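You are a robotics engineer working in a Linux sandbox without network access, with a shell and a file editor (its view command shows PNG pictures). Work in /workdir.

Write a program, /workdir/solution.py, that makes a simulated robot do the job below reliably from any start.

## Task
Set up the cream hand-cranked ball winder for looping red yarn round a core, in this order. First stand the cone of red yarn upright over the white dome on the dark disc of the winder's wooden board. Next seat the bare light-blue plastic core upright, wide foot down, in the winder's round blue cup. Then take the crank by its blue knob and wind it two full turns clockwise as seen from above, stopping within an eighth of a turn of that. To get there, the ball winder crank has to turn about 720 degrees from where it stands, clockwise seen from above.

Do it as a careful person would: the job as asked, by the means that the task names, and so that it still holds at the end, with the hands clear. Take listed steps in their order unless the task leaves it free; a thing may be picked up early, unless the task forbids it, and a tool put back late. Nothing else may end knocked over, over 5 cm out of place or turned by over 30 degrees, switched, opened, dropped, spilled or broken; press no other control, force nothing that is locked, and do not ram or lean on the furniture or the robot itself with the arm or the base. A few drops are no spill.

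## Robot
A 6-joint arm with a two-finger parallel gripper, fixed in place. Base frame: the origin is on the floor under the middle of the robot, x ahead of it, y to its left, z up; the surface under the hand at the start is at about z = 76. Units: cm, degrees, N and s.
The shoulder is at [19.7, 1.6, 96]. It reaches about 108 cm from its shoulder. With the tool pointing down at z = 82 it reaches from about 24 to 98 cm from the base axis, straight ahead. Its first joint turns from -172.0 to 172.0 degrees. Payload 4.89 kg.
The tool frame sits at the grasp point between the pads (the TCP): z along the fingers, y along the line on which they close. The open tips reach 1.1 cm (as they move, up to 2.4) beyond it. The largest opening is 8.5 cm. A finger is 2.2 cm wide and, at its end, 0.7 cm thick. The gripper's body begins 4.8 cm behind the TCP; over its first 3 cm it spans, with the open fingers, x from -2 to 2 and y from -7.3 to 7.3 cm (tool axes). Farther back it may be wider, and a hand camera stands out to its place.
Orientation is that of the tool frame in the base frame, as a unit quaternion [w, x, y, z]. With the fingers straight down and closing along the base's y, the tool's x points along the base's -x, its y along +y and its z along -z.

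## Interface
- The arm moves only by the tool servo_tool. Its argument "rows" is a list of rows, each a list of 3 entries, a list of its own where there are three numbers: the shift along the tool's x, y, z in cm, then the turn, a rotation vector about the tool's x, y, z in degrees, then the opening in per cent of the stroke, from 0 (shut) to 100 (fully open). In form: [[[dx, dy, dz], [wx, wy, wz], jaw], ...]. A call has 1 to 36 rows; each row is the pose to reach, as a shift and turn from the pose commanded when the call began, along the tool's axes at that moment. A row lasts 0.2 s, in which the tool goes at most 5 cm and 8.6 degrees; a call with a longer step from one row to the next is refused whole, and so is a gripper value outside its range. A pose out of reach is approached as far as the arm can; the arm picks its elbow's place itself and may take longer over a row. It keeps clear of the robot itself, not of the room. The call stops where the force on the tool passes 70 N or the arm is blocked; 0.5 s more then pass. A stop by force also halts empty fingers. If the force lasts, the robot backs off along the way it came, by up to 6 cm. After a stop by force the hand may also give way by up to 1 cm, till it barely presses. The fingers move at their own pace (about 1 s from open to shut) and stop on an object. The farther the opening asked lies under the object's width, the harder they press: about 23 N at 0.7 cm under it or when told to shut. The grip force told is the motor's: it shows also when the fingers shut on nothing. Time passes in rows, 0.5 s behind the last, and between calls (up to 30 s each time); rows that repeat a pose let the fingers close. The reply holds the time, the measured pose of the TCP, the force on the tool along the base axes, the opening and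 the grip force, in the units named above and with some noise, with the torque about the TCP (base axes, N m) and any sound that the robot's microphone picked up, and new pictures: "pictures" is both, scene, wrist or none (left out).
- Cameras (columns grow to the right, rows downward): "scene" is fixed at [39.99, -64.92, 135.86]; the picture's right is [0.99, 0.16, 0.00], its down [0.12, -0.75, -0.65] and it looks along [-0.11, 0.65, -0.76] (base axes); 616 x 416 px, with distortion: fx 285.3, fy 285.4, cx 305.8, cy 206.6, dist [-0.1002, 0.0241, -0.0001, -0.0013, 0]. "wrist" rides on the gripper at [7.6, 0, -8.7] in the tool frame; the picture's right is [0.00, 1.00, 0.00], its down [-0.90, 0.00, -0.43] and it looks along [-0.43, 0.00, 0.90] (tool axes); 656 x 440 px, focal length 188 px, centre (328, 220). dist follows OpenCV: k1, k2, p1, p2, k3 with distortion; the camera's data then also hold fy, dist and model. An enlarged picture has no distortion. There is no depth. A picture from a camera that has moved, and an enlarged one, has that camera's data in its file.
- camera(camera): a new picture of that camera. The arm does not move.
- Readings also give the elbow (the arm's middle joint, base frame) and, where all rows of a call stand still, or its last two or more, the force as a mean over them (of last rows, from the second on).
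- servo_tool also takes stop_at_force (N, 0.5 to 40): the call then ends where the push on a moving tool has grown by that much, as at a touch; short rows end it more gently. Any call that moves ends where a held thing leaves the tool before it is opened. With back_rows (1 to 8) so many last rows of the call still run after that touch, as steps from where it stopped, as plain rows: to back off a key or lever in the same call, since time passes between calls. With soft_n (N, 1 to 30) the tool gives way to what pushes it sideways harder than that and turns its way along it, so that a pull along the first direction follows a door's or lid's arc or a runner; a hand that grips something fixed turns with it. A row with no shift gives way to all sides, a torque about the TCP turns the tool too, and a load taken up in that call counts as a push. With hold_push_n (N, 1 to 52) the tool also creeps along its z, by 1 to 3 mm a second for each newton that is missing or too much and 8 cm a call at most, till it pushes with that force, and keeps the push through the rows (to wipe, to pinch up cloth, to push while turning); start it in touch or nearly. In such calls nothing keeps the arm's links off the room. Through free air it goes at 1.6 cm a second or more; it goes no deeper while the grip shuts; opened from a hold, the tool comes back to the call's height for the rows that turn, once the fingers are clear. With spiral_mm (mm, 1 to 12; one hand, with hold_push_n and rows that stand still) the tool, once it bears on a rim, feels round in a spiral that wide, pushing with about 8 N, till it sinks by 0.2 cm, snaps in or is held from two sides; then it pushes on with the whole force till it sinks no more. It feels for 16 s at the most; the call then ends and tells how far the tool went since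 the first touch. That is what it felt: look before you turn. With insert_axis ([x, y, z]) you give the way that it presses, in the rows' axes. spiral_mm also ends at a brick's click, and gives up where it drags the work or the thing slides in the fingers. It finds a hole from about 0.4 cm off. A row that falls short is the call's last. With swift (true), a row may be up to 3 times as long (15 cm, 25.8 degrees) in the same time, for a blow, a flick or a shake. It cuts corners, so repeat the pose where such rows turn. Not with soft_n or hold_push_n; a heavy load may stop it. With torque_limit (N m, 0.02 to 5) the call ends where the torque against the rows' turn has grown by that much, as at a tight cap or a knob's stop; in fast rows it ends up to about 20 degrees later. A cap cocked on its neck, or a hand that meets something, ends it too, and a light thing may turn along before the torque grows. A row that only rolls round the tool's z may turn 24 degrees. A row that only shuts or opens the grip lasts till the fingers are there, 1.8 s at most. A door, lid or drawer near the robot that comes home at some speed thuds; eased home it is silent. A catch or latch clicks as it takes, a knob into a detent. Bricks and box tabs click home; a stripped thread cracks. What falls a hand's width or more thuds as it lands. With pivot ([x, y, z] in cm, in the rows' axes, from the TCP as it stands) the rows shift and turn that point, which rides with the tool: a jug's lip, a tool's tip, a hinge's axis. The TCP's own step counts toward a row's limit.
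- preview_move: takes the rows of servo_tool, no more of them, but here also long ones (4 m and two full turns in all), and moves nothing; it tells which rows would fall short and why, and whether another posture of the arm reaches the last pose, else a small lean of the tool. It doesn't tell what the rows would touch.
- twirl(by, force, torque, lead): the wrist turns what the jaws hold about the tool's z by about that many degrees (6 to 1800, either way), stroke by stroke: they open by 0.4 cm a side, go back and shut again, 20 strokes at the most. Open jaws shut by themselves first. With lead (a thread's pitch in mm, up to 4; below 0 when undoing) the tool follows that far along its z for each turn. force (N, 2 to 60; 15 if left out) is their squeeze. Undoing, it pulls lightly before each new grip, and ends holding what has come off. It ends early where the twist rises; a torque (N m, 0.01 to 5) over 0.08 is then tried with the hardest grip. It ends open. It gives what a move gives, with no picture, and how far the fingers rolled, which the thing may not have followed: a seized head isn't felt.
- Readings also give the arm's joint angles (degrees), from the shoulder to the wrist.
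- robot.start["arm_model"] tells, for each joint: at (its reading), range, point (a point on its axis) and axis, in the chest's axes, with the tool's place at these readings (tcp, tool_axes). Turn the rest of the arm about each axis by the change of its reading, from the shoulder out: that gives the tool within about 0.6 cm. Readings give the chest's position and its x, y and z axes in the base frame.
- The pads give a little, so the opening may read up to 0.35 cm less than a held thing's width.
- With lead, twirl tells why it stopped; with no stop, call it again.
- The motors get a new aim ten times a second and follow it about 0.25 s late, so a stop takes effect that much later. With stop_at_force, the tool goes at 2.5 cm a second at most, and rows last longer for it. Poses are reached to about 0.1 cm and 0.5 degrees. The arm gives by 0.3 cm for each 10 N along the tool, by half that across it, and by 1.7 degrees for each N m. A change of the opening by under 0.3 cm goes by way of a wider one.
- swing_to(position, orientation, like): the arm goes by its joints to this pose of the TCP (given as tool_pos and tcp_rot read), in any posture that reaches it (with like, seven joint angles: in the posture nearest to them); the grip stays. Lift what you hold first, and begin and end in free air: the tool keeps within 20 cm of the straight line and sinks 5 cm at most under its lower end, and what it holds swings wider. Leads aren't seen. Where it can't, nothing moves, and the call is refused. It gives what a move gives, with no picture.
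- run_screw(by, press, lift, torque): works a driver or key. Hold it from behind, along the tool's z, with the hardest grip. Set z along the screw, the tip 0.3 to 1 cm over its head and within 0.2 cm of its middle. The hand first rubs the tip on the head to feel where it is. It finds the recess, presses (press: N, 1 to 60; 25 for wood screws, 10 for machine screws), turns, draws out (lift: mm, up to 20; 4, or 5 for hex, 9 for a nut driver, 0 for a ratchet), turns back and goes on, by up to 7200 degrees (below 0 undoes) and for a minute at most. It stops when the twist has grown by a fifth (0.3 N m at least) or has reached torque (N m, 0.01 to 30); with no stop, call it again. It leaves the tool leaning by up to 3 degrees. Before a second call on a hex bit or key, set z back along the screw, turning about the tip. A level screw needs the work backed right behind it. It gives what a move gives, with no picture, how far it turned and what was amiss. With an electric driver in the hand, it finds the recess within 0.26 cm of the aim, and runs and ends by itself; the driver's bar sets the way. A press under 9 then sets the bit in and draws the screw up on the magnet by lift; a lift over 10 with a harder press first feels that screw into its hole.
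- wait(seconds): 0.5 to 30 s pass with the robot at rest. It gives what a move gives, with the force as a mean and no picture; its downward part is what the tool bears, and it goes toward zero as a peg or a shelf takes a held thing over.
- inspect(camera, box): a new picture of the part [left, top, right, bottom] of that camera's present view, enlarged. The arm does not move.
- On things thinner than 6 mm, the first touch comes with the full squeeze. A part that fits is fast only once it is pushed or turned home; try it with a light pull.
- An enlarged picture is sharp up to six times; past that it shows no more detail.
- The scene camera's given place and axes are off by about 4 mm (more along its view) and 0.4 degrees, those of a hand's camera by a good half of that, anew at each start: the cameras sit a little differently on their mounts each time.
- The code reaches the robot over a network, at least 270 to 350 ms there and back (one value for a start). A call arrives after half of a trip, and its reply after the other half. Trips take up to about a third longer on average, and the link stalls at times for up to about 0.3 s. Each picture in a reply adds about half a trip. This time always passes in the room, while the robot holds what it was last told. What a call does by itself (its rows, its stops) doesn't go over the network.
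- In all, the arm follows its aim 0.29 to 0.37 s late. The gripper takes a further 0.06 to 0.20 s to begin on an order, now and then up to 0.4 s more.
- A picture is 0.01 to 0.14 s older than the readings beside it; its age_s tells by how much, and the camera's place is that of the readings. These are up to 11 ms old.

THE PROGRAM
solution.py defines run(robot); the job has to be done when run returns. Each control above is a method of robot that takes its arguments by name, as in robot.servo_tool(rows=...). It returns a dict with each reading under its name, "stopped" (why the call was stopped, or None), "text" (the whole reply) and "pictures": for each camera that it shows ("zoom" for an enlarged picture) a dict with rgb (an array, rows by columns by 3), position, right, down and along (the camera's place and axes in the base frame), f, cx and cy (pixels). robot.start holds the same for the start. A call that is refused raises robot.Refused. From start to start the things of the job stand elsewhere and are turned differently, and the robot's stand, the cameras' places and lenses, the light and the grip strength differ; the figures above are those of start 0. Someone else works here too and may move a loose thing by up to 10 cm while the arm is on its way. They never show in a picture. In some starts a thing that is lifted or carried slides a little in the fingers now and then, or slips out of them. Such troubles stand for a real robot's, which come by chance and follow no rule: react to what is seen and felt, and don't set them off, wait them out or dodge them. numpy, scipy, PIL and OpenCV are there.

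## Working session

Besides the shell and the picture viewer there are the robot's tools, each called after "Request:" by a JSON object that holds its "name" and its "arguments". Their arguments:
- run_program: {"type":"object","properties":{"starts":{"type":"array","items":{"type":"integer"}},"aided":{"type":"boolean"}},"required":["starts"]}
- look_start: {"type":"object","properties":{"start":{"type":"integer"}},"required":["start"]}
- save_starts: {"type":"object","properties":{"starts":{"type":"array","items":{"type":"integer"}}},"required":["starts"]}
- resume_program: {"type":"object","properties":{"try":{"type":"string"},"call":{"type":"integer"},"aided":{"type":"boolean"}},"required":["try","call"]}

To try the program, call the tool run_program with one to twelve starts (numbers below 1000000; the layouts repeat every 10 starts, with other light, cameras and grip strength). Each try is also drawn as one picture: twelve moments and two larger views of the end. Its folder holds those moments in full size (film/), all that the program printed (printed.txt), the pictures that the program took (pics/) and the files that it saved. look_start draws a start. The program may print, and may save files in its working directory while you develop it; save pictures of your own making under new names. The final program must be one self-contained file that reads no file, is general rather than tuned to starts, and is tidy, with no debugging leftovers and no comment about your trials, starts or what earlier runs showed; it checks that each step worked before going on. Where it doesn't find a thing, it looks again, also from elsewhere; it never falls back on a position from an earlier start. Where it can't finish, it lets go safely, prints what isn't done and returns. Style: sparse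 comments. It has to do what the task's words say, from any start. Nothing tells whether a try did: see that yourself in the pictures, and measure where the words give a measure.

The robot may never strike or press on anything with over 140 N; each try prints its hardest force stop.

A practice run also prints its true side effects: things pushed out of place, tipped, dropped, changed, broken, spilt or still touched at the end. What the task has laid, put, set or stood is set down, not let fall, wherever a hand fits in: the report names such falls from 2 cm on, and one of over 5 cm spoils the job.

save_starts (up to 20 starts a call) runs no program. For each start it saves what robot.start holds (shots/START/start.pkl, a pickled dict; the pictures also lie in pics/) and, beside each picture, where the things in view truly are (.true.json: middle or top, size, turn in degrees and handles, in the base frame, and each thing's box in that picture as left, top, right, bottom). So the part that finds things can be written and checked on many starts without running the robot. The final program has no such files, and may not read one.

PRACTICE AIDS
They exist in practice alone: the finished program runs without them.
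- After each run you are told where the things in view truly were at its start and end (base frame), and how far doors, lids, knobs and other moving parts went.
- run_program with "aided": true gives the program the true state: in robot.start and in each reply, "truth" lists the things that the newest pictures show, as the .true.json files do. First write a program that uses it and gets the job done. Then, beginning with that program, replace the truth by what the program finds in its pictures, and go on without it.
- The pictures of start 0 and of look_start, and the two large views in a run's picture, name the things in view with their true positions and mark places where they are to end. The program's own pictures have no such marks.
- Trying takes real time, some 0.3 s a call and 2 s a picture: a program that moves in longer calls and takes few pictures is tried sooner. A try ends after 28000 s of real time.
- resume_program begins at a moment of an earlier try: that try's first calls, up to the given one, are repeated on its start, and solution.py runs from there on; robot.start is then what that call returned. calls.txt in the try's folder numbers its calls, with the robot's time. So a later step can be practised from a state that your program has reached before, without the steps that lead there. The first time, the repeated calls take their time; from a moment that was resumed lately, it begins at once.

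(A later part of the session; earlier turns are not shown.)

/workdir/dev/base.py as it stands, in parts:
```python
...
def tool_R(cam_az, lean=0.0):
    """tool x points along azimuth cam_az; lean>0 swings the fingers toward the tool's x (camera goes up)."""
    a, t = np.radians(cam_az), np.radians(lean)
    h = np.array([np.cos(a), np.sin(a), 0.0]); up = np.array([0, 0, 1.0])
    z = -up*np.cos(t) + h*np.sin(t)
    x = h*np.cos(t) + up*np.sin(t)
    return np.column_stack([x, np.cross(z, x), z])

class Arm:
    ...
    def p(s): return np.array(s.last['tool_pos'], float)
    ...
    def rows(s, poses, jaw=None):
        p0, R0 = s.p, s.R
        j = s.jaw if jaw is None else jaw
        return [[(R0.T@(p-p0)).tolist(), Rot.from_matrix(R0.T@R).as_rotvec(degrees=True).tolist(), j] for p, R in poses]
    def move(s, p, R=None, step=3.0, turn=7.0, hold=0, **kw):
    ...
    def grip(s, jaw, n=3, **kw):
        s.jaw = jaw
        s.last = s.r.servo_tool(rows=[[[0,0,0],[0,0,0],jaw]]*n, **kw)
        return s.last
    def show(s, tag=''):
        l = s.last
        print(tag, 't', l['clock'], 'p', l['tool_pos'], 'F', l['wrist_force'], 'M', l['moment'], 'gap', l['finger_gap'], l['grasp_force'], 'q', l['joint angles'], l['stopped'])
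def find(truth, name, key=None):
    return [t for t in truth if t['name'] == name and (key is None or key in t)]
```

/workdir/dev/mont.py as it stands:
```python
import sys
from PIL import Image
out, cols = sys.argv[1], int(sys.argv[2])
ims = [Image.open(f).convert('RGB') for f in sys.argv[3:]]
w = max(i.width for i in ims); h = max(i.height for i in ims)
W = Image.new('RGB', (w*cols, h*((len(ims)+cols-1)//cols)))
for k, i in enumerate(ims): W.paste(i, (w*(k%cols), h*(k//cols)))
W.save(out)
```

View /tmp/m.png

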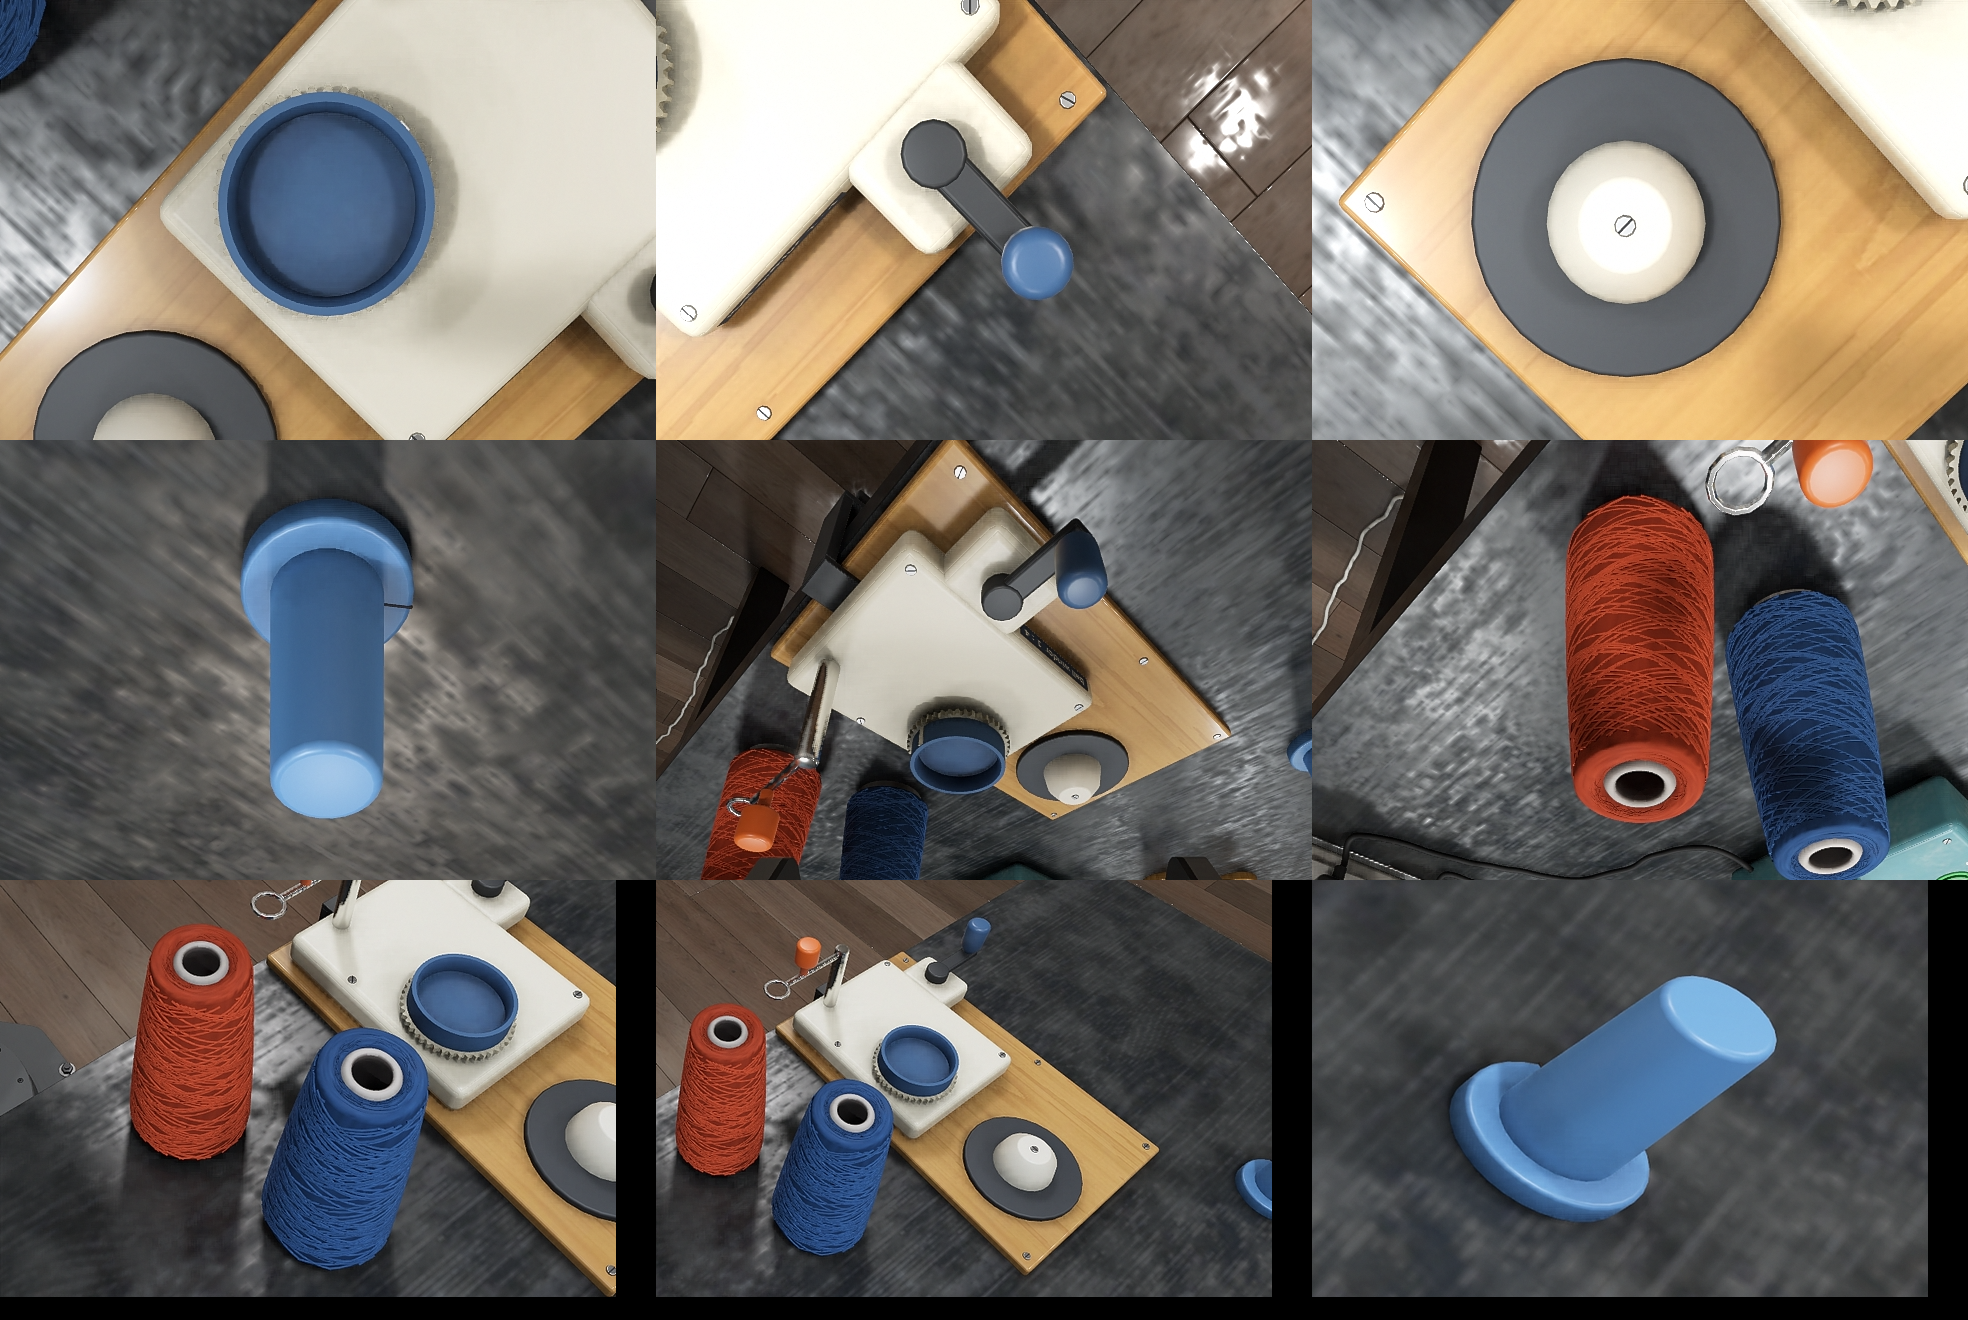

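```bash
cd /workdir; cat > dev/geo.py <<'EOF'
import json, numpy as np, cv2
def load(path):
    path = path.replace('.png','')
    d = json.load(open(path+'.json'))
    d = {k:(np.array(v) if isinstance(v,list) else v) for k,v in d.items()}
    d['rgb'] = cv2.imread(path+'.png')[:,:,::-1].copy()
    return d
def proj(c, P):
    Q = (np.atleast_2d(P)-c['position'])@np.array([c['right'],c['down'],c['along']]).T
    return np.c_[Q[:,0]/Q[:,2]*c['f']+c['cx'], Q[:,1]/Q[:,2]*c['f']+c['cy']]
def ray(c,u,v):
    d = c['along']+c['right']*(u-c['cx'])/c['f']+c['down']*(v-c['cy'])/c['f']
    return d/np.linalg.norm(d)
def atz(c,u,v,z):
    d = ray(c,u,v); return c['position']+d*(z-c['position'][2])/d[2]
def circ(x,y,z,r,n=90):
    t=np.linspace(0,2*np.pi,n); return np.c_[x+r*np.cos(t),y+r*np.sin(t),z+0*t]
def draw(c, circles):
    im=c['rgb'][:,:,::-1].copy()
    for k in circles:
        for q in proj(c,circ(*k,n=60)):
            cv2.circle(im,(int(round(q[0]-.5)),int(round(q[1]-.5))),1,(0,255,0),-1)
    return im
EOF
python3 -c "
import sys; sys.path.insert(0,'dev')
from geo import *
P='runs/002_start0/pics/'
C=[(56,-22.1,83.2,3.5),(56,-22.1,83.2,3.2),(56,-22.1,81.4,3.15),
(66.1,-29.3,77.8,5.1),(66.1,-29.3,77.8,2.6),(66.1,-29.3,81.3,1.4),
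(88.9,-27.5,76,2.9),(88.9,-27.5,77,2.9),(88.9,-27.5,77,1.9),(88.9,-27.5,85.5,1.6),
(38.2,-30.7,76,3.5),(38.2,-30.7,77.5,4.1),(38.2,-30.7,92,2.8),(38.2,-30.7,93.4,1.5),
(62.6,-5.3,85.6,1.1),(62.6,-5.3,82,0.9),(59,-8.8,81.6,1.1)]
for n in ['003','006','008','011','015','017','018','019','020']:
    cv2.imwrite(f'/tmp/o_{n}.png',draw(load(P+n+'_zoom'),C))
"; python3 dev/mont.py /tmp/m.png 3 /tmp/o_0*.png
```

```text
(no output)
```

View /tmp/m.png

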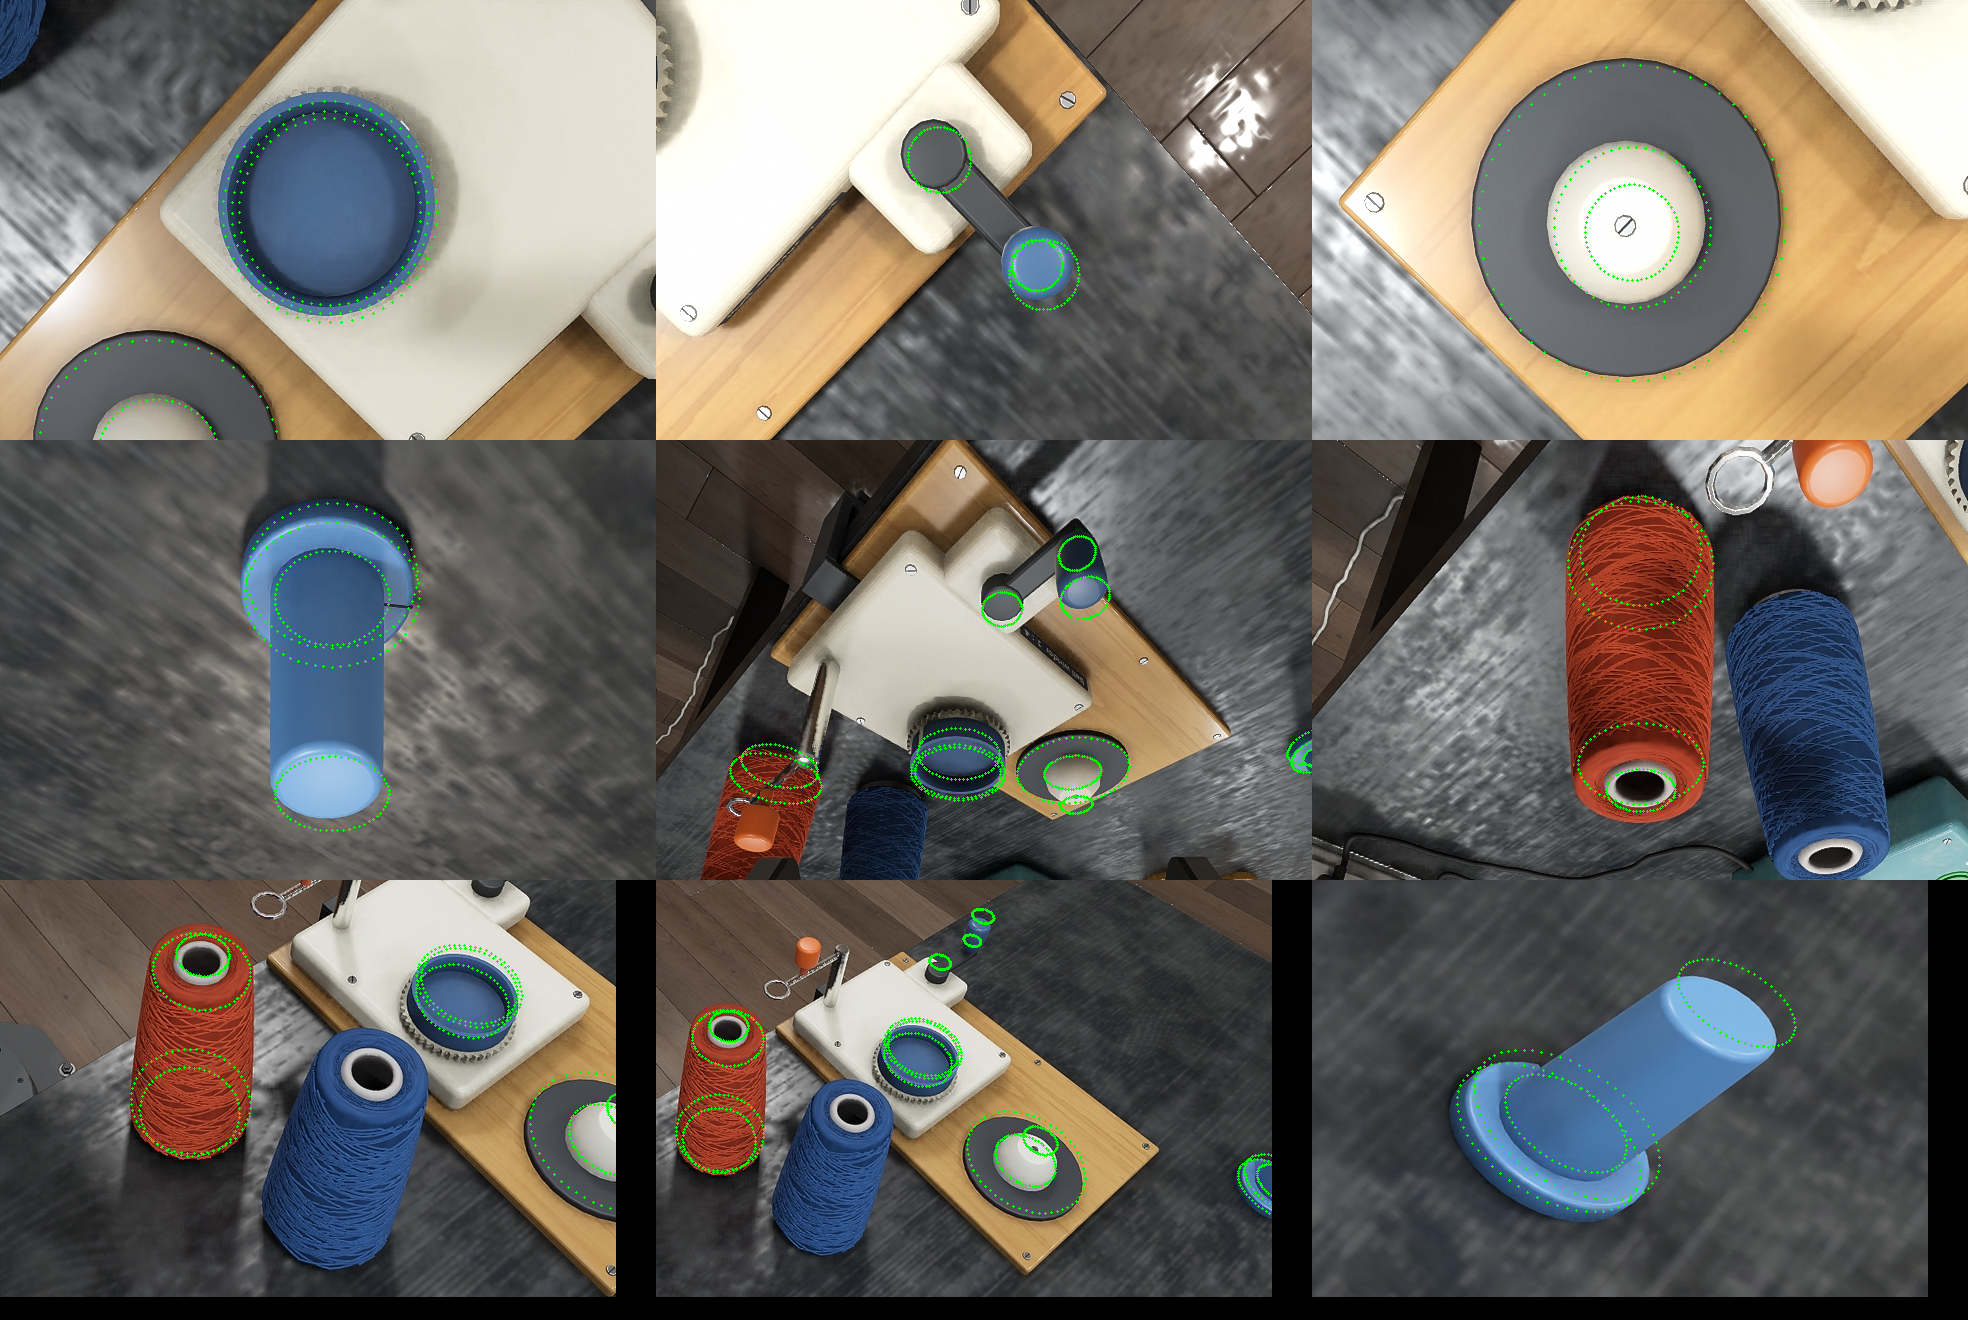

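```bash
cd /workdir; cat dev/base.py > solution.py; cat >> solution.py <<'EOF'

def run(robot):
    a = Arm(robot)
    T = robot.start['truth']
    chuck = np.array(find(T,'ball winder chuck','top')[0]['top']); wy = find(T,'ball winder chuck','top')[0]['yaw']
    seat = np.array(find(T,'ball winder cone seat')[0]['top'])
    piv = np.array(find(T,'ball winder crank')[0]['pivot']); knob = np.array(find(T,'ball winder crank')[0]['handles'][0])
    side = (wy-90) % 360
    def red(T):
        c = [t for t in find(T,'small yarn cone') if abs((t['yaw']-wy+180)%360-180) > 1]
        return c[0] if c else None
    def tell(tag):
        a.show(tag)
        print('    ', [(t['name'][-4:], t['centre'], t['tilt']) for t in a.last.get('truth',[]) if t['name'] in ('small yarn cone','ball winder core')], [l for l in a.last['text'].split('\n') if l.split(':')[0] not in ('clock','tool_pos','tcp_rot','wrist_force','moment','finger_gap','grasp_force','joint angles','elbow','chest position','chest axes',"joints allow a turn about the tool's z of")])
    cone = np.array(red(T)['centre'])
    R = tool_R(side+90)
    a.move([*a.p[:2],110]); tell('up')
    a.move([*cone[:2],106], R, pictures='wrist'); tell('over')
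    cone = np.array(red(a.last['truth'])['centre'])
    a.move([*cone[:2],97], R, pictures='wrist'); tell('over2')
    cone = np.array(red(a.last['truth'])['centre'])
    a.move([*cone[:2],97], R)
    a.move([*cone[:2],90], R, step=1.5, pictures='wrist'); tell('down')
    a.grip(0, pictures='wrist'); tell('grip')
    a.move([*cone[:2],109.5], R, step=2, hold=3, pictures='both'); tell('lift')
    a.move([*seat[:2],109.5], R, step=2, hold=3, pictures='both'); tell('carry')
    if a.last['finger_gap'] < 3: 
        a.last = robot.wait(seconds=3); a.move(a.p+[0,0,1], pictures='both'); tell('lost'); return
    a.move([*seat[:2],97], R, step=2, hold=3, pictures='wrist'); tell('lower')
    a.move([*seat[:2],90], R, step=0.4, stop_at_force=5, pictures='wrist'); tell('set')
    a.grip(100, pictures='wrist'); tell('open')
    a.move([*seat[:2],106], R, pictures='both'); tell('clear')
    core = np.array(find(T,'ball winder core')[0]['centre'])
    az = np.degrees(np.arctan2(core[1], core[0]-6))+180
    R = tool_R(az, -30)
    g = np.array([*core[:2], 83.5])
    a.move(g - 14*R[:,2] + [0,0,8], R, pictures='wrist'); tell('over')
    core = np.array(find(a.last['truth'],'ball winder core')[0]['centre']); g = np.array([*core[:2], 83.5])
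    a.move(g - 7*R[:,2], R, pictures='wrist'); tell('over2')
    core = np.array(find(a.last['truth'],'ball winder core')[0]['centre']); g = np.array([*core[:2], 83.5])
    a.move(g - 7*R[:,2], R)
    a.move(g, R, step=1.5, pictures='wrist'); tell('down')
    a.grip(0, pictures='wrist'); tell('grip')
    a.move(g+[0,0,22]+3*R[:,0]*[1,1,0], R, step=2, hold=3, pictures='both'); tell('lift')
    R = tool_R(side, -30)
    a.move([*chuck[:2],105.5], R, step=2, hold=3, pictures='both'); tell('carry')
    if a.last['finger_gap'] < 1.5: 
        a.last = robot.wait(seconds=3); a.move(a.p+[0,0,1], pictures='both'); tell('lost'); return
    a.move([*chuck[:2],91.5], R, step=2, hold=3, pictures='wrist'); tell('lower')
    a.move([*chuck[:2],91.5], R, hold=2); tell('lower')
    a.move([*chuck[:2],87], R, step=0.3, stop_at_force=5, pictures='wrist'); tell('set')
    a.grip(70, pictures='wrist'); tell('open')
    a.move(a.p-8*R[:,2], R, pictures='both'); tell('clear')
    R = tool_R(side)
    a.move([*knob[:2],96], R)
    a.move([*knob[:2],90], R, pictures='wrist')
    a.move([*knob[:2],84.8], R, step=1, hold=2); tell('knob')
    a.grip(0, pictures='both'); tell('grip')
    a0 = np.arctan2(*(knob-piv)[1::-1])
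    for k in range(8):
        poses = [(np.array([piv[0]+5*np.cos(t), piv[1]+5*np.sin(t), 84.8]), R) for t in a0-np.radians(90*k+np.arange(1,10)*10)]
        a.last = robot.servo_tool(rows=a.rows(poses), pictures='wrist'); tell('crank'); print(find(a.last['truth'],'ball winder crank'))
        if a.last['stopped']: break
    a.grip(70); a.move(a.p+[0,0,20], pictures='both'); tell('end')
EOF
```

```text
(no output)
```

Request:
{"name": "run_program", "arguments": {"starts": [0], "aided": true}}

```text
start 0: the program ran to its end; ended at 86 s after 33 calls; force stops 1, the hardest at 103 N; side effects: none; picture: runs/003_start0/film.png
truly, at the start (base frame, cm): small yarn cone middle [38.2, -30.7, 84.7], turned -135.0 degrees; ball winder cone seat top [66.1, -29.3, 77.8], turned 135.0 degrees; ball winder core middle [88.9, -27.5, 80.7], turned 82.0 degrees; ball winder chuck top [56.0, -22.1, 81.4], turned 135.0 degrees; ball winder crank middle [61.5, -6.3, 82.3], turned to 0.0 degrees (shut 0.0, open 360.0); spool winder plug middle [10.2, -60.8, 82.8], turned 135.0 degrees; small yarn cone middle [47.9, -36.6, 84.7], turned 135.0 degrees; desk lamp plug middle [17.0, -67.6, 82.8], turned 135.0 degrees; spool winder cord middle [28.6, -63.2, 76.6]; spool winder guide arm middle [54.4, -59.4, 89.0], turned to 0.0 degrees (shut 0.0, open 75.0); desk lamp cord middle [25.5, -70.7, 76.7]; ball winder guide arm middle [45.9, -16.3, 86.8], turned to 0.0 degrees (shut 0.0, open 75.0)
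truly, at the end (base frame, cm): small yarn cone middle [66.0, -29.4, 86.5], turned -135.0 degrees; ball winder core middle [56.1, -22.1, 86.1], turned -31.0 degrees; ball winder chuck top [56.0, -22.1, 81.4], turned 135.0 degrees; ball winder crank middle [56.5, -11.3, 82.3], turned to 181.6 degrees (shut 0.0, open 360.0); ball winder guide arm middle [45.9, -16.3, 86.8], turned to 0.0 degrees (shut 0.0, open 75.0); ball winder chuck middle [56.0, -22.1, 81.1], turned to 726.3 degrees (shut 0.0, open 360.0); small yarn cone middle [47.9, -36.6, 84.7], turned 135.0 degrees
truly, parts that move: ball winder crank turns from 0 (shut) to 360 (open) degrees: 0 at the start, 0 to 183.8 on the way, 181.6 at the end; spool winder guide arm turns from 0 (shut) to 75 (open) degrees: 0 at the start, 0 to 0 on the way, 0 at the end; ball winder guide arm turns from 0 (shut) to 75 (open) degrees: 0 at the start, 0 to 0 on the way, 0 at the end; ball winder chuck turns from 0 (shut) to 360 (open) degrees: 0 at the start, 0 to 735.3 on the way, 726.3 at the end; spool winder run key slides from 0 (shut) to 2 (open) mm: -0 at the start, -0 to -0 on the way, -0 at the end; spool winder chuck turns from 0 (shut) to 360 (open) degrees: -0 at the start, -0 to -0 on the way, -0 at the end; counter zero key slides from 0 (shut) to 2 (open) mm: -0 at the start, -0 to -0 on the way, -0 at the end
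one
     [('cone', [66.0, -29.4, 86.5], 0), ('core', [56.1, -22.1, 86.1], 0), ('cone', [47.9, -36.6, 84.7], 0)] ['mean force: [0.16, -0.05, 0.09]', 'hardest press of base, trunk or arm so far: 70 N', 'stops so far: 1']
crank t 76.4 p [62.62, -12.21, 84.72] F [5.6, 3.0, 1.0] M [0.0, -0.06, -0.25] gap 2.28 23.2 q [-25.6, 23.5, 0.0, 108.2, 132.0, 90.0, 109.8] None
     [('cone', [66.0, -29.4, 86.5], 0), ('core', [56.0, -22.2, 86.1], 0), ('cone', [47.9, -36.6, 84.7], 0)] ['hardest press of base, trunk or arm so far: 70 N', 'stops so far: 1']
[{'name': 'ball winder crank', 'centre': [61.9, -10.9, 82.3], 'handles': [[63.1, -11.7, 83.8]], 'moves': 'turns', 'axis': [0.0, 0.0, -1.0], 'pivot': [59.0, -8.8, 80.2], 'now': 80.6, 'shut_open': [0.0, 360.0]}]
crank t 79.3 p [54.0, -13.97, 84.76] F [-41.7, -45.2, 1.8] M [0.01, -0.13, -0.12] gap 0.61 22.7 q [-31.0, 15.1, 0.0, 120.5, 135.4, 91.2, 104.3] None
     [('cone', [66.0, -29.4, 86.5], 0), ('core', [56.1, -22.1, 86.1], 0), ('cone', [47.9, -36.6, 84.7], 0)] ['hardest press of base, trunk or arm so far: 70 N', 'stops so far: 1']
[{'name': 'ball winder crank', 'centre': [56.6, -11.4, 82.3], 'handles': [[55.6, -12.5, 83.8]], 'moves': 'turns', 'axis': [0.0, 0.0, -1.0], 'pivot': [59.0, -8.8, 80.2], 'now': 178.3, 'shut_open': [0.0, 360.0]}]
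crank t 80.6 p [53.58, -13.63, 84.74] F [-13.2, -10.2, -0.6] M [-0.21, 0.28, 0.04] gap 0.0 12.6 q [-31.2, 14.5, 0.0, 121.4, 135.5, 90.9, 103.8] stopped in row 2: the force on the tool passed its limit at 103 N (the readings are from after the stop); the commanded pose is now the measured one
     [('cone', [66.0, -29.4, 86.5], 0), ('core', [56.1, -22.1, 86.1], 0), ('cone', [47.9, -36.6, 84.7], 0)] ['hardest press of base, trunk or arm so far: 70 N', 'stops so far: 2, the hardest at 103 N', 'stopped in row 2: the force on the tool passed its limit at 103 N (the readings are from after the stop); the commanded pose is now the measured one']
[{'name': 'ball winder crank', 'centre': [56.4, -11.2, 82.3], 'handles': [[55.3, -12.1, 83.8]], 'moves': 'turns', 'axis': [0.0, 0.0, -1.0], 'pivot': [59.0, -8.8, 80.2], 'now': 183.8, 'shut_open': [0.0, 360.0]}]
end t 85.9 p [53.99, -13.59, 104.62] F [-0.1, -0.8, -0.2] M [-0.03, -0.01, 0.02] gap 5.97 0.0 q [-30.7, 0.5, 0.0, 103.7, 103.7, 91.4, 104.4] None
     [('cone', [66.0, -29.4, 86.5], 0), ('core', [56.1, -22.1, 86.1], 0), ('cone', [47.9, -36.6, 84.7], 0)] ['hardest press of base, trunk or arm so far: 70 N', 'stops so far: 2, the hardest at 103 N']
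```

```bash
cd /workdir; cut -c1-330 runs/003_start0/printed.txt; ls runs/003_start0/pics/*.png
```

```text
up t 1.1 p [24.98, -45.84, 109.93] F [0.3, 0.4, -0.2] M [-0.01, 0.01, 0.0] gap 8.53 0.1 q [-83.2, -1.6, 0.0, 97.9, 96.3, 90.0, -83.2] None
     [('cone', [38.2, -30.7, 84.7], 0), ('core', [88.9, -27.5, 80.7], 0), ('cone', [47.9, -36.6, 84.7], 0)] []
over t 3.4 p [38.22, -30.74, 106.04] F [-0.3, 0.4, -0.7] M [-0.03, -0.02, 0.03] gap 8.53 0.1 q [-61.1, -8.1, 0.0, 109.7, 101.8, 90.2, -16.1] None
     [('cone', [38.2, -30.7, 84.7], 0), ('core', [88.9, -27.5, 80.7], 0), ('cone', [47.9, -36.6, 84.7], 0)] []
over2 t 5.3 p [38.19, -30.67, 96.93] F [-0.7, 0.7, -0.4] M [0.0, -0.01, 0.02] gap 8.53 0.1 q [-61.1, -3.7, 0.0, 119.9, 116.1, 90.0, -16.2] None
     [('cone', [38.2, -30.7, 84.7], 0), ('core', [88.9, -27.5, 80.7], 0), ('cone', [47.9, -36.6, 84.7], 0)] []
down t 8.6 p [38.25, -30.58, 90.22] F [-0.4, -1.2, -0.4] M [-0.05, -0.01, -0.03] gap 8.53 0.1 q [-61.0, 2.0, 0.0, 125.8, 127.7, 90.0, -16.1] None
     [('cone', [38.2, -30.7, 84.7], 0), ('core', [88.9, -27.5, 80.7], 0), ('cone', [47.9, -36.6, 84.7], 0)] []
grip t 10.9 p [38.23, -30.61, 90.25] F [-0.6, -0.4, 3.5] M [0.04, -0.04, 0.01] gap 6.51 22.9 q [-61.1, 1.9, 0.0, 125.8, 127.7, 89.9, -16.2] None
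     [('cone', [38.2, -30.6, 84.7], 0), ('core', [88.9, -27.5, 80.7], 0), ('cone', [47.9, -36.6, 84.7], 0)] ['mean force: [-0.51, -0.42, 1.55]']
lift t 14.6 p [38.18, -30.79, 109.39] F [0.1, -1.2, -1.2] M [0.0, 0.02, 0.0] gap 6.51 23.2 q [-61.3, -8.8, 0.0, 105.2, 96.4, 90.0, -16.4] None
     [('cone', [38.1, -30.8, 103.8], 0), ('core', [88.9, -27.5, 80.7], 0), ('cone', [47.9, -36.6, 84.7], 0)] ['mean force: [0.15, -0.09, -1.51]']
carry t 19.2 p [66.13, -29.43, 109.44] F [0.6, -0.1, -2.5] M [0.01, 0.03, -0.02] gap 6.51 22.5 q [-37.6, 22.7, 0.0, 69.5, 92.2, 90.0, 7.8] None
     [('cone', [66.1, -29.4, 103.9], 0), ('core', [88.9, -27.5, 80.7], 0), ('cone', [47.9, -36.6, 84.7], 0)] ['mean force: [0.63, 0.11, -1.8]']
lower t 22.5 p [66.05, -29.16, 97.12] F [-0.5, 0.7, -2.4] M [0.0, 0.02, -0.01] gap 6.51 22.4 q [-37.5, 25.7, 0.0, 83.6, 109.2, 90.0, 7.4] None
     [('cone', [66.0, -29.2, 91.6], 0), ('core', [88.9, -27.5, 80.7], 0), ('cone', [47.9, -36.6, 84.7], 0)] ['mean force: [0.13, -0.2, -1.96]']
STOP stopped in row 15: the force on the tool changed by as much as was asked; the commanded pose now lies on the row's line, as far along as the tool got
set t 26.5 p [66.11, -29.4, 92.06] F [-0.7, -0.5, 0.6] M [0.0, -0.07, 0.02] gap 6.51 23.6 q [-37.6, 28.5, 0.0, 87.3, 115.8, 89.9, 7.3] stopped in row 15: the force on the tool changed by as much as was asked; the commanded pose now lies on the row's line, as far along as the tool got
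     [('cone', [66.1, -29.4, 86.5], 0), ('core', [88.9, -27.5, 80.7], 0), ('cone', [47.9, -36.6, 84.7], 0)] ["stopped in row 15: the force on the tool changed by as much as was asked; the commanded pose now lies on the row's line, as far along as the tool got"]
open t 28.6 p [66.11, -29.39, 92.06] F [0.3, -0.1, 0.0] M [0.01, -0.01, 0.0] gap 8.52 0.1 q [-37.6, 28.5, 0.0, 87.3, 115.8, 89.9, 7.3] None
     [('cone', [66.0, -29.4, 86.5], 0), ('core', [88.9, -27.5, 80.7], 0), ('cone', [47.9, -36.6, 84.7], 0)] ['mean force: [0.04, 0.09, 0.2]']
clear t 30.7 p [66.01, -29.41, 105.81] F [0.2, 0.1, -0.1] M [-0.03, 0.02, -0.02] gap 8.52 0.0 q [-37.7, 23.0, 0.0, 74.5, 97.5, 89.9, 7.2] None
     [('cone', [66.0, -29.4, 86.5], 0), ('core', [88.9, -27.5, 80.7], 0), ('cone', [47.9, -36.6, 84.7], 0)] []
over t 33.1 p [82.21, -25.22, 103.87] F [-0.5, -0.2, 0.7] M [-0.01, -0.01, -0.02] gap 8.52 0.0 q [-29.6, 29.8, 0.0, 79.5, 138.8, 84.6, -9.7] None
     [('cone', [66.0, -29.4, 86.5], 0), ('core', [88.9, -27.5, 80.7], 0), ('cone', [47.9, -36.6, 84.7], 0)] []
over2 t 35.2 p [85.63, -26.33, 89.51] F [0.0, 1.0, -0.2] M [0.0, 0.0, -0.03] gap 8.52 0.0 q [-29.0, 43.1, 0.0, 80.2, 152.9, 84.8, -9.1] None
     [('cone', [66.0, -29.4, 86.5], 0), ('core', [88.9, -27.5, 80.7], 0), ('cone', [47.9, -36.6, 84.7], 0)] []
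STOP stopped in row 5: the arm was blocked (forearm on something outside); the commanded pose is now the measured one
down t 39.3 p [88.65, -27.81, 87.44] F [-0.6, -0.3, -0.8] M [-0.04, 0.0, 0.01] gap 8.52 0.0 q [-28.9, 48.5, 0.0, 74.2, 153.8, 84.9, -8.9] stopped in row 5: the arm was blocked (forearm on something outside); the commanded pose is now the measured one
     [('cone', [66.0, -29.4, 86.5], 0), ('core', [88.9, -27.5, 80.7], 0), ('cone', [47.9, -36.6, 84.7], 0)] ['the forearm leant on something, up to 72 N', 'hardest press of base, trunk or arm so far: 70 N', 'stops so far: 1', 'stopped in row 5: the arm was blocked (forearm on something outside); the commanded pose is now the mea
grip t 41.8 p [88.65, -27.81, 87.46] F [-0.3, -0.1, -0.5] M [0.01, -0.01, 0.02] gap 3.15 22.6 q [-28.9, 48.5, 0.0, 74.2, 153.7, 84.9, -8.9] None
     [('cone', [66.0, -29.4, 86.5], 0), ('core', [88.8, -27.9, 80.7], 0), ('cone', [47.9, -36.6, 84.7], 0)] ['mean force: [0.04, -0.06, 0.25]', 'hardest press of base, trunk or arm so far: 70 N', 'stops so far: 1']
lift t 45.5 p [86.26, -26.74, 105.51] F [-0.3, 0.4, -0.1] M [-0.02, -0.01, 0.0] gap 3.15 23.0 q [-29.1, 35.2, 0.0, 68.4, 133.0, 84.6, -9.6] None
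     [('cone', [66.0, -29.4, 86.5], 0), ('core', [86.3, -26.7, 98.8], 1), ('cone', [47.9, -36.6, 84.7], 0)] ['mean force: [-0.13, -0.33, -0.33]', 'hardest press of base, trunk or arm so far: 70 N', 'stops so far: 1']
carry t 50.8 p [56.17, -22.08, 105.51] F [0.3, 0.0, -0.4] M [-0.02, -0.01, -0.04] gap 3.15 22.5 q [-25.8, 14.6, 0.0, 88.4, 92.3, 118.2, 112.2] None
     [('cone', [66.0, -29.4, 86.5], 0), ('core', [56.2, -22.1, 98.8], 1), ('cone', [47.9, -36.6, 84.7], 0)] ['mean force: [-0.41, 0.23, -0.1]', 'hardest press of base, trunk or arm so far: 70 N', 'stops so far: 1']
lower t 54.2 p [56.11, -21.86, 92.51] F [-0.4, 1.7, 26.0] M [0.05, 0.09, 0.04] gap 3.21 23.0 q [-25.5, 21.1, 0.0, 100.4, 111.0, 118.5, 112.0] None
     [('cone', [66.0, -29.4, 86.5], 0), ('core', [56.1, -21.9, 86.1], 0), ('cone', [47.9, -36.6, 84.7], 0)] ['mean force: [-0.93, 2.34, 25.57]', 'hardest press of base, trunk or arm so far: 70 N', 'stops so far: 1']
lower t 55.9 p [56.02, -22.08, 91.47] F [-0.7, 2.8, 24.8] M [0.04, 0.1, 0.0] gap 3.27 22.8 q [-25.9, 22.0, 0.0, 100.6, 111.6, 118.1, 112.0] None
     [('cone', [66.0, -29.4, 86.5], 0), ('core', [56.0, -22.1, 86.1], 0), ('cone', [47.9, -36.6, 84.7], 0)] ['mean force: [0.78, 2.77, 25.54]', 'hardest press of base, trunk or arm so far: 70 N', 'stops so far: 1']
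set t 59.9 p [56.04, -22.15, 87.03] F [-1.5, 2.8, 25.4] M [0.05, 0.09, 0.0] gap 3.6 22.8 q [-25.9, 25.5, 0.0, 103.2, 118.0, 118.3, 112.0] None
     [('cone', [66.0, -29.4, 86.5], 0), ('core', [56.1, -22.1, 86.1], 0), ('cone', [47.9, -36.6, 84.7], 0)] ['hardest press of base, trunk or arm so far: 70 N', 'stops so far: 1']
open t 62.8 p [56.05, -22.16, 87.05] F [0.1, 0.2, 0.4] M [-0.03, 0.0, -0.03] gap 5.98 0.0 q [-25.9, 25.5, 0.0, 103.3, 118.0, 118.3, 112.0] None
     [('cone', [66.0, -29.4, 86.5], 0), ('core', [56.1, -22.1, 86.1], 0), ('cone', [47.9, -36.6, 84.7], 0)] ['mean force: [0.12, 0.02, 0.13]', 'hardest press of base, trunk or arm so far: 70 N', 'stops so far: 1']
clear t 64.5 p [58.68, -19.45, 92.93] F [0.0, 0.6, -0.4] M [-0.01, 0.01, 0.0] gap 5.98 0.1 q [-22.6, 23.2, 0.0, 95.7, 106.3, 117.2, 115.5] None
     [('cone', [66.0, -29.4, 86.5], 0), ('core', [56.1, -22.1, 86.1], 0), ('cone', [47.9, -36.6, 84.7], 0)] ['hardest press of base, trunk or arm so far: 70 N', 'stops so far: 1']
knob t 71.2 p [62.6, -5.36, 84.78] F [-0.4, 0.4, -0.2] M [0.0, -0.04, 0.0] gap 5.98 0.1 q [-19.0, 22.3, 0.0, 110.1, 132.8, 90.1, 116.1] None
     [('cone', [66.0, -29.4, 86.5], 0), ('core', [56.1, -22.1, 86.1], 0), ('cone', [47.9, -36.6, 84.7], 0)] ['mean force: [-0.07, 0.06, -0.09]', 'hardest press of base, trunk or arm so far: 70 N', 'stops so far: 1']
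grip t 73.3 p [62.6, -5.36, 84.78] F [1.3, 0.4, -0.8] M [0.13, -0.03, 0.07] gap 2.35 22.8 q [-19.0, 22.3, 0.0, 110.0, 132.6, 90.0, 116.1] None
     [('cone', [66.0, -29.4, 86.5], 0), ('core', [56.1, -22.1, 86.1], 0), ('cone', [47.9, -36.6, 84.7], 0)] ['mean force: [0.16, -0.05, 0.09]', 'hardest press of base, trunk or arm so far: 70 N', 'stops so far: 1']
crank t 76.4 p [62.62, -12.21, 84.72] F [5.6, 3.0, 1.0] M [0.0, -0.06, -0.25] gap 2.28 23.2 q [-25.6, 23.5, 0.0, 108.2, 132.0, 90.0, 109.8] None
     [('cone', [66.0, -29.4, 86.5], 0), ('core', [56.0, -22.2, 86.1], 0), ('cone', [47.9, -36.6, 84.7], 0)] ['hardest press of base, trunk or arm so far: 70 N', 'stops so far: 1']
[{'name': 'ball winder crank', 'centre': [61.9, -10.9, 82.3], 'handles': [[63.1, -11.7, 83.8]], 'moves': 'turns', 'axis': [0.0, 0.0, -1.0], 'pivot': [59.0, -8.8, 80.2], 'now': 80.6, 'shut_open': [0.0, 360.0]}]
crank t 79.3 p [54.0, -13.97, 84.76] F [-41.7, -45.2, 1.8] M [0.01, -0.13, -0.12] gap 0.61 22.7 q [-31.0, 15.1, 0.0, 120.5, 135.4, 91.2, 104.3] None
     [('cone', [66.0, -29.4, 86.5], 0), ('core', [56.1, -22.1, 86.1], 0), ('cone', [47.9, -36.6, 84.7], 0)] ['hardest press of base, trunk or arm so far: 70 N', 'stops so far: 1']
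[{'name': 'ball winder crank', 'centre': [56.6, -11.4, 82.3], 'handles': [[55.6, -12.5, 83.8]], 'moves': 'turns', 'axis': [0.0, 0.0, -1.0], 'pivot': [59.0, -8.8, 80.2], 'now': 178.3, 'shut_open': [0.0, 360.0]}]
crank t 80.6 p [53.58, -13.63, 84.74] F [-13.2, -10.2, -0.6] M [-0.21, 0.28, 0.04] gap 0.0 12.6 q [-31.2, 14.5, 0.0, 121.4, 135.5, 90.9, 103.8] stopped in row 2: the force on the tool passed its limit at 103 N (the readings are from after the stop); the commanded pose is now the measured one
     [('cone', [66.0, -29.4, 86.5], 0), ('core', [56.1, -22.1, 86.1], 0), ('cone', [47.9, -36.6, 84.7], 0)] ['hardest press of base, trunk or arm so far: 70 N', 'stops so far: 2, the hardest at 103 N', 'stopped in row 2: the force on the tool passed its limit at 103 N (the readings are from after the stop); the commanded pose is
[{'name': 'ball winder crank', 'centre': [56.4, -11.2, 82.3], 'handles': [[55.3, -12.1, 83.8]], 'moves': 'turns', 'axis': [0.0, 0.0, -1.0], 'pivot': [59.0, -8.8, 80.2], 'now': 183.8, 'shut_open': [0.0, 360.0]}]
end t 85.9 p [53.99, -13.59, 104.62] F [-0.1, -0.8, -0.2] M [-0.03, -0.01, 0.02] gap 5.97 0.0 q [-30.7, 0.5, 0.0, 103.7, 103.7, 91.4, 104.4] None
     [('cone', [66.0, -29.4, 86.5], 0), ('core', [56.1, -22.1, 86.1], 0), ('cone', [47.9, -36.6, 84.7], 0)] ['hardest press of base, trunk or arm so far: 70 N', 'stops so far: 2, the hardest at 103 N']
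runs/003_start0/pics/000_scene.png
runs/003_start0/pics/000_wrist.png
runs/003_start0/pics/002_wrist.png
runs/003_start0/pics/003_wrist.png
runs/003_start0/pics/006_wrist.png
runs/003_start0/pics/007_wrist.png
runs/003_start0/pics/009_scene.png
runs/003_start0/pics/009_wrist.png
runs/003_start0/pics/010_scene.png
runs/003_start0/pics/010_wrist.png
runs/003_start0/pics/011_wrist.png
runs/003_start0/pics/012_wrist.png
runs/003_start0/pics/014_wrist.png
runs/003_start0/pics/015_scene.png
runs/003_start0/pics/015_wrist.png
runs/003_start0/pics/016_wrist.png
runs/003_start0/pics/017_wrist.png
runs/003_start0/pics/020_wrist.png
runs/003_start0/pics/021_wrist.png
runs/003_start0/pics/023_scene.png
runs/003_start0/pics/023_wrist.png
runs/003_start0/pics/024_scene.png
runs/003_start0/pics/024_wrist.png
runs/003_start0/pics/025_wrist.png
runs/003_start0/pics/028_wrist.png
runs/003_start0/pics/029_wrist.png
runs/003_start0/pics/031_scene.png
runs/003_start0/pics/031_wrist.png
runs/003_start0/pics/033_wrist.png
runs/003_start0/pics/036_scene.png
runs/003_start0/pics/036_wrist.png
runs/003_start0/pics/037_wrist.png
runs/003_start0/pics/038_wrist.png
runs/003_start0/pics/040_wrist.png
runs/003_start0/pics/042_scene.png
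runs/003_start0/pics/042_wrist.png
```

View /workdir/runs/003_start0/film.png

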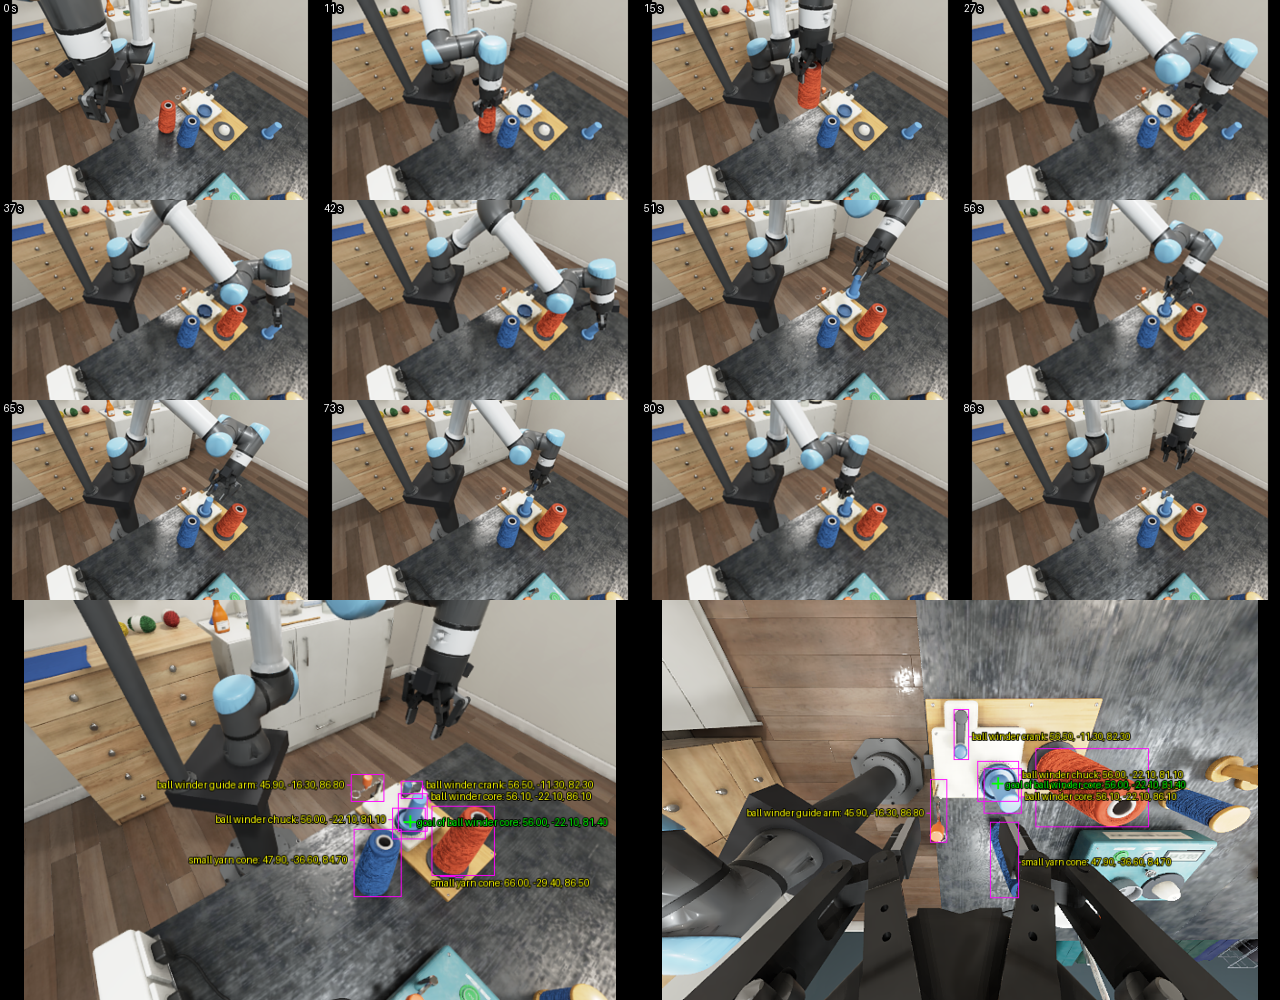

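```bash
cd /workdir/runs/003_start0/pics; python3 /workdir/dev/mont.py /tmp/m.png 3 003_wrist.png 007_wrist.png 010_wrist.png 011_wrist.png 017_wrist.png 024_wrist.png 033_wrist.png 036_wrist.png 037_wrist.png
```

```text
(no output)
```

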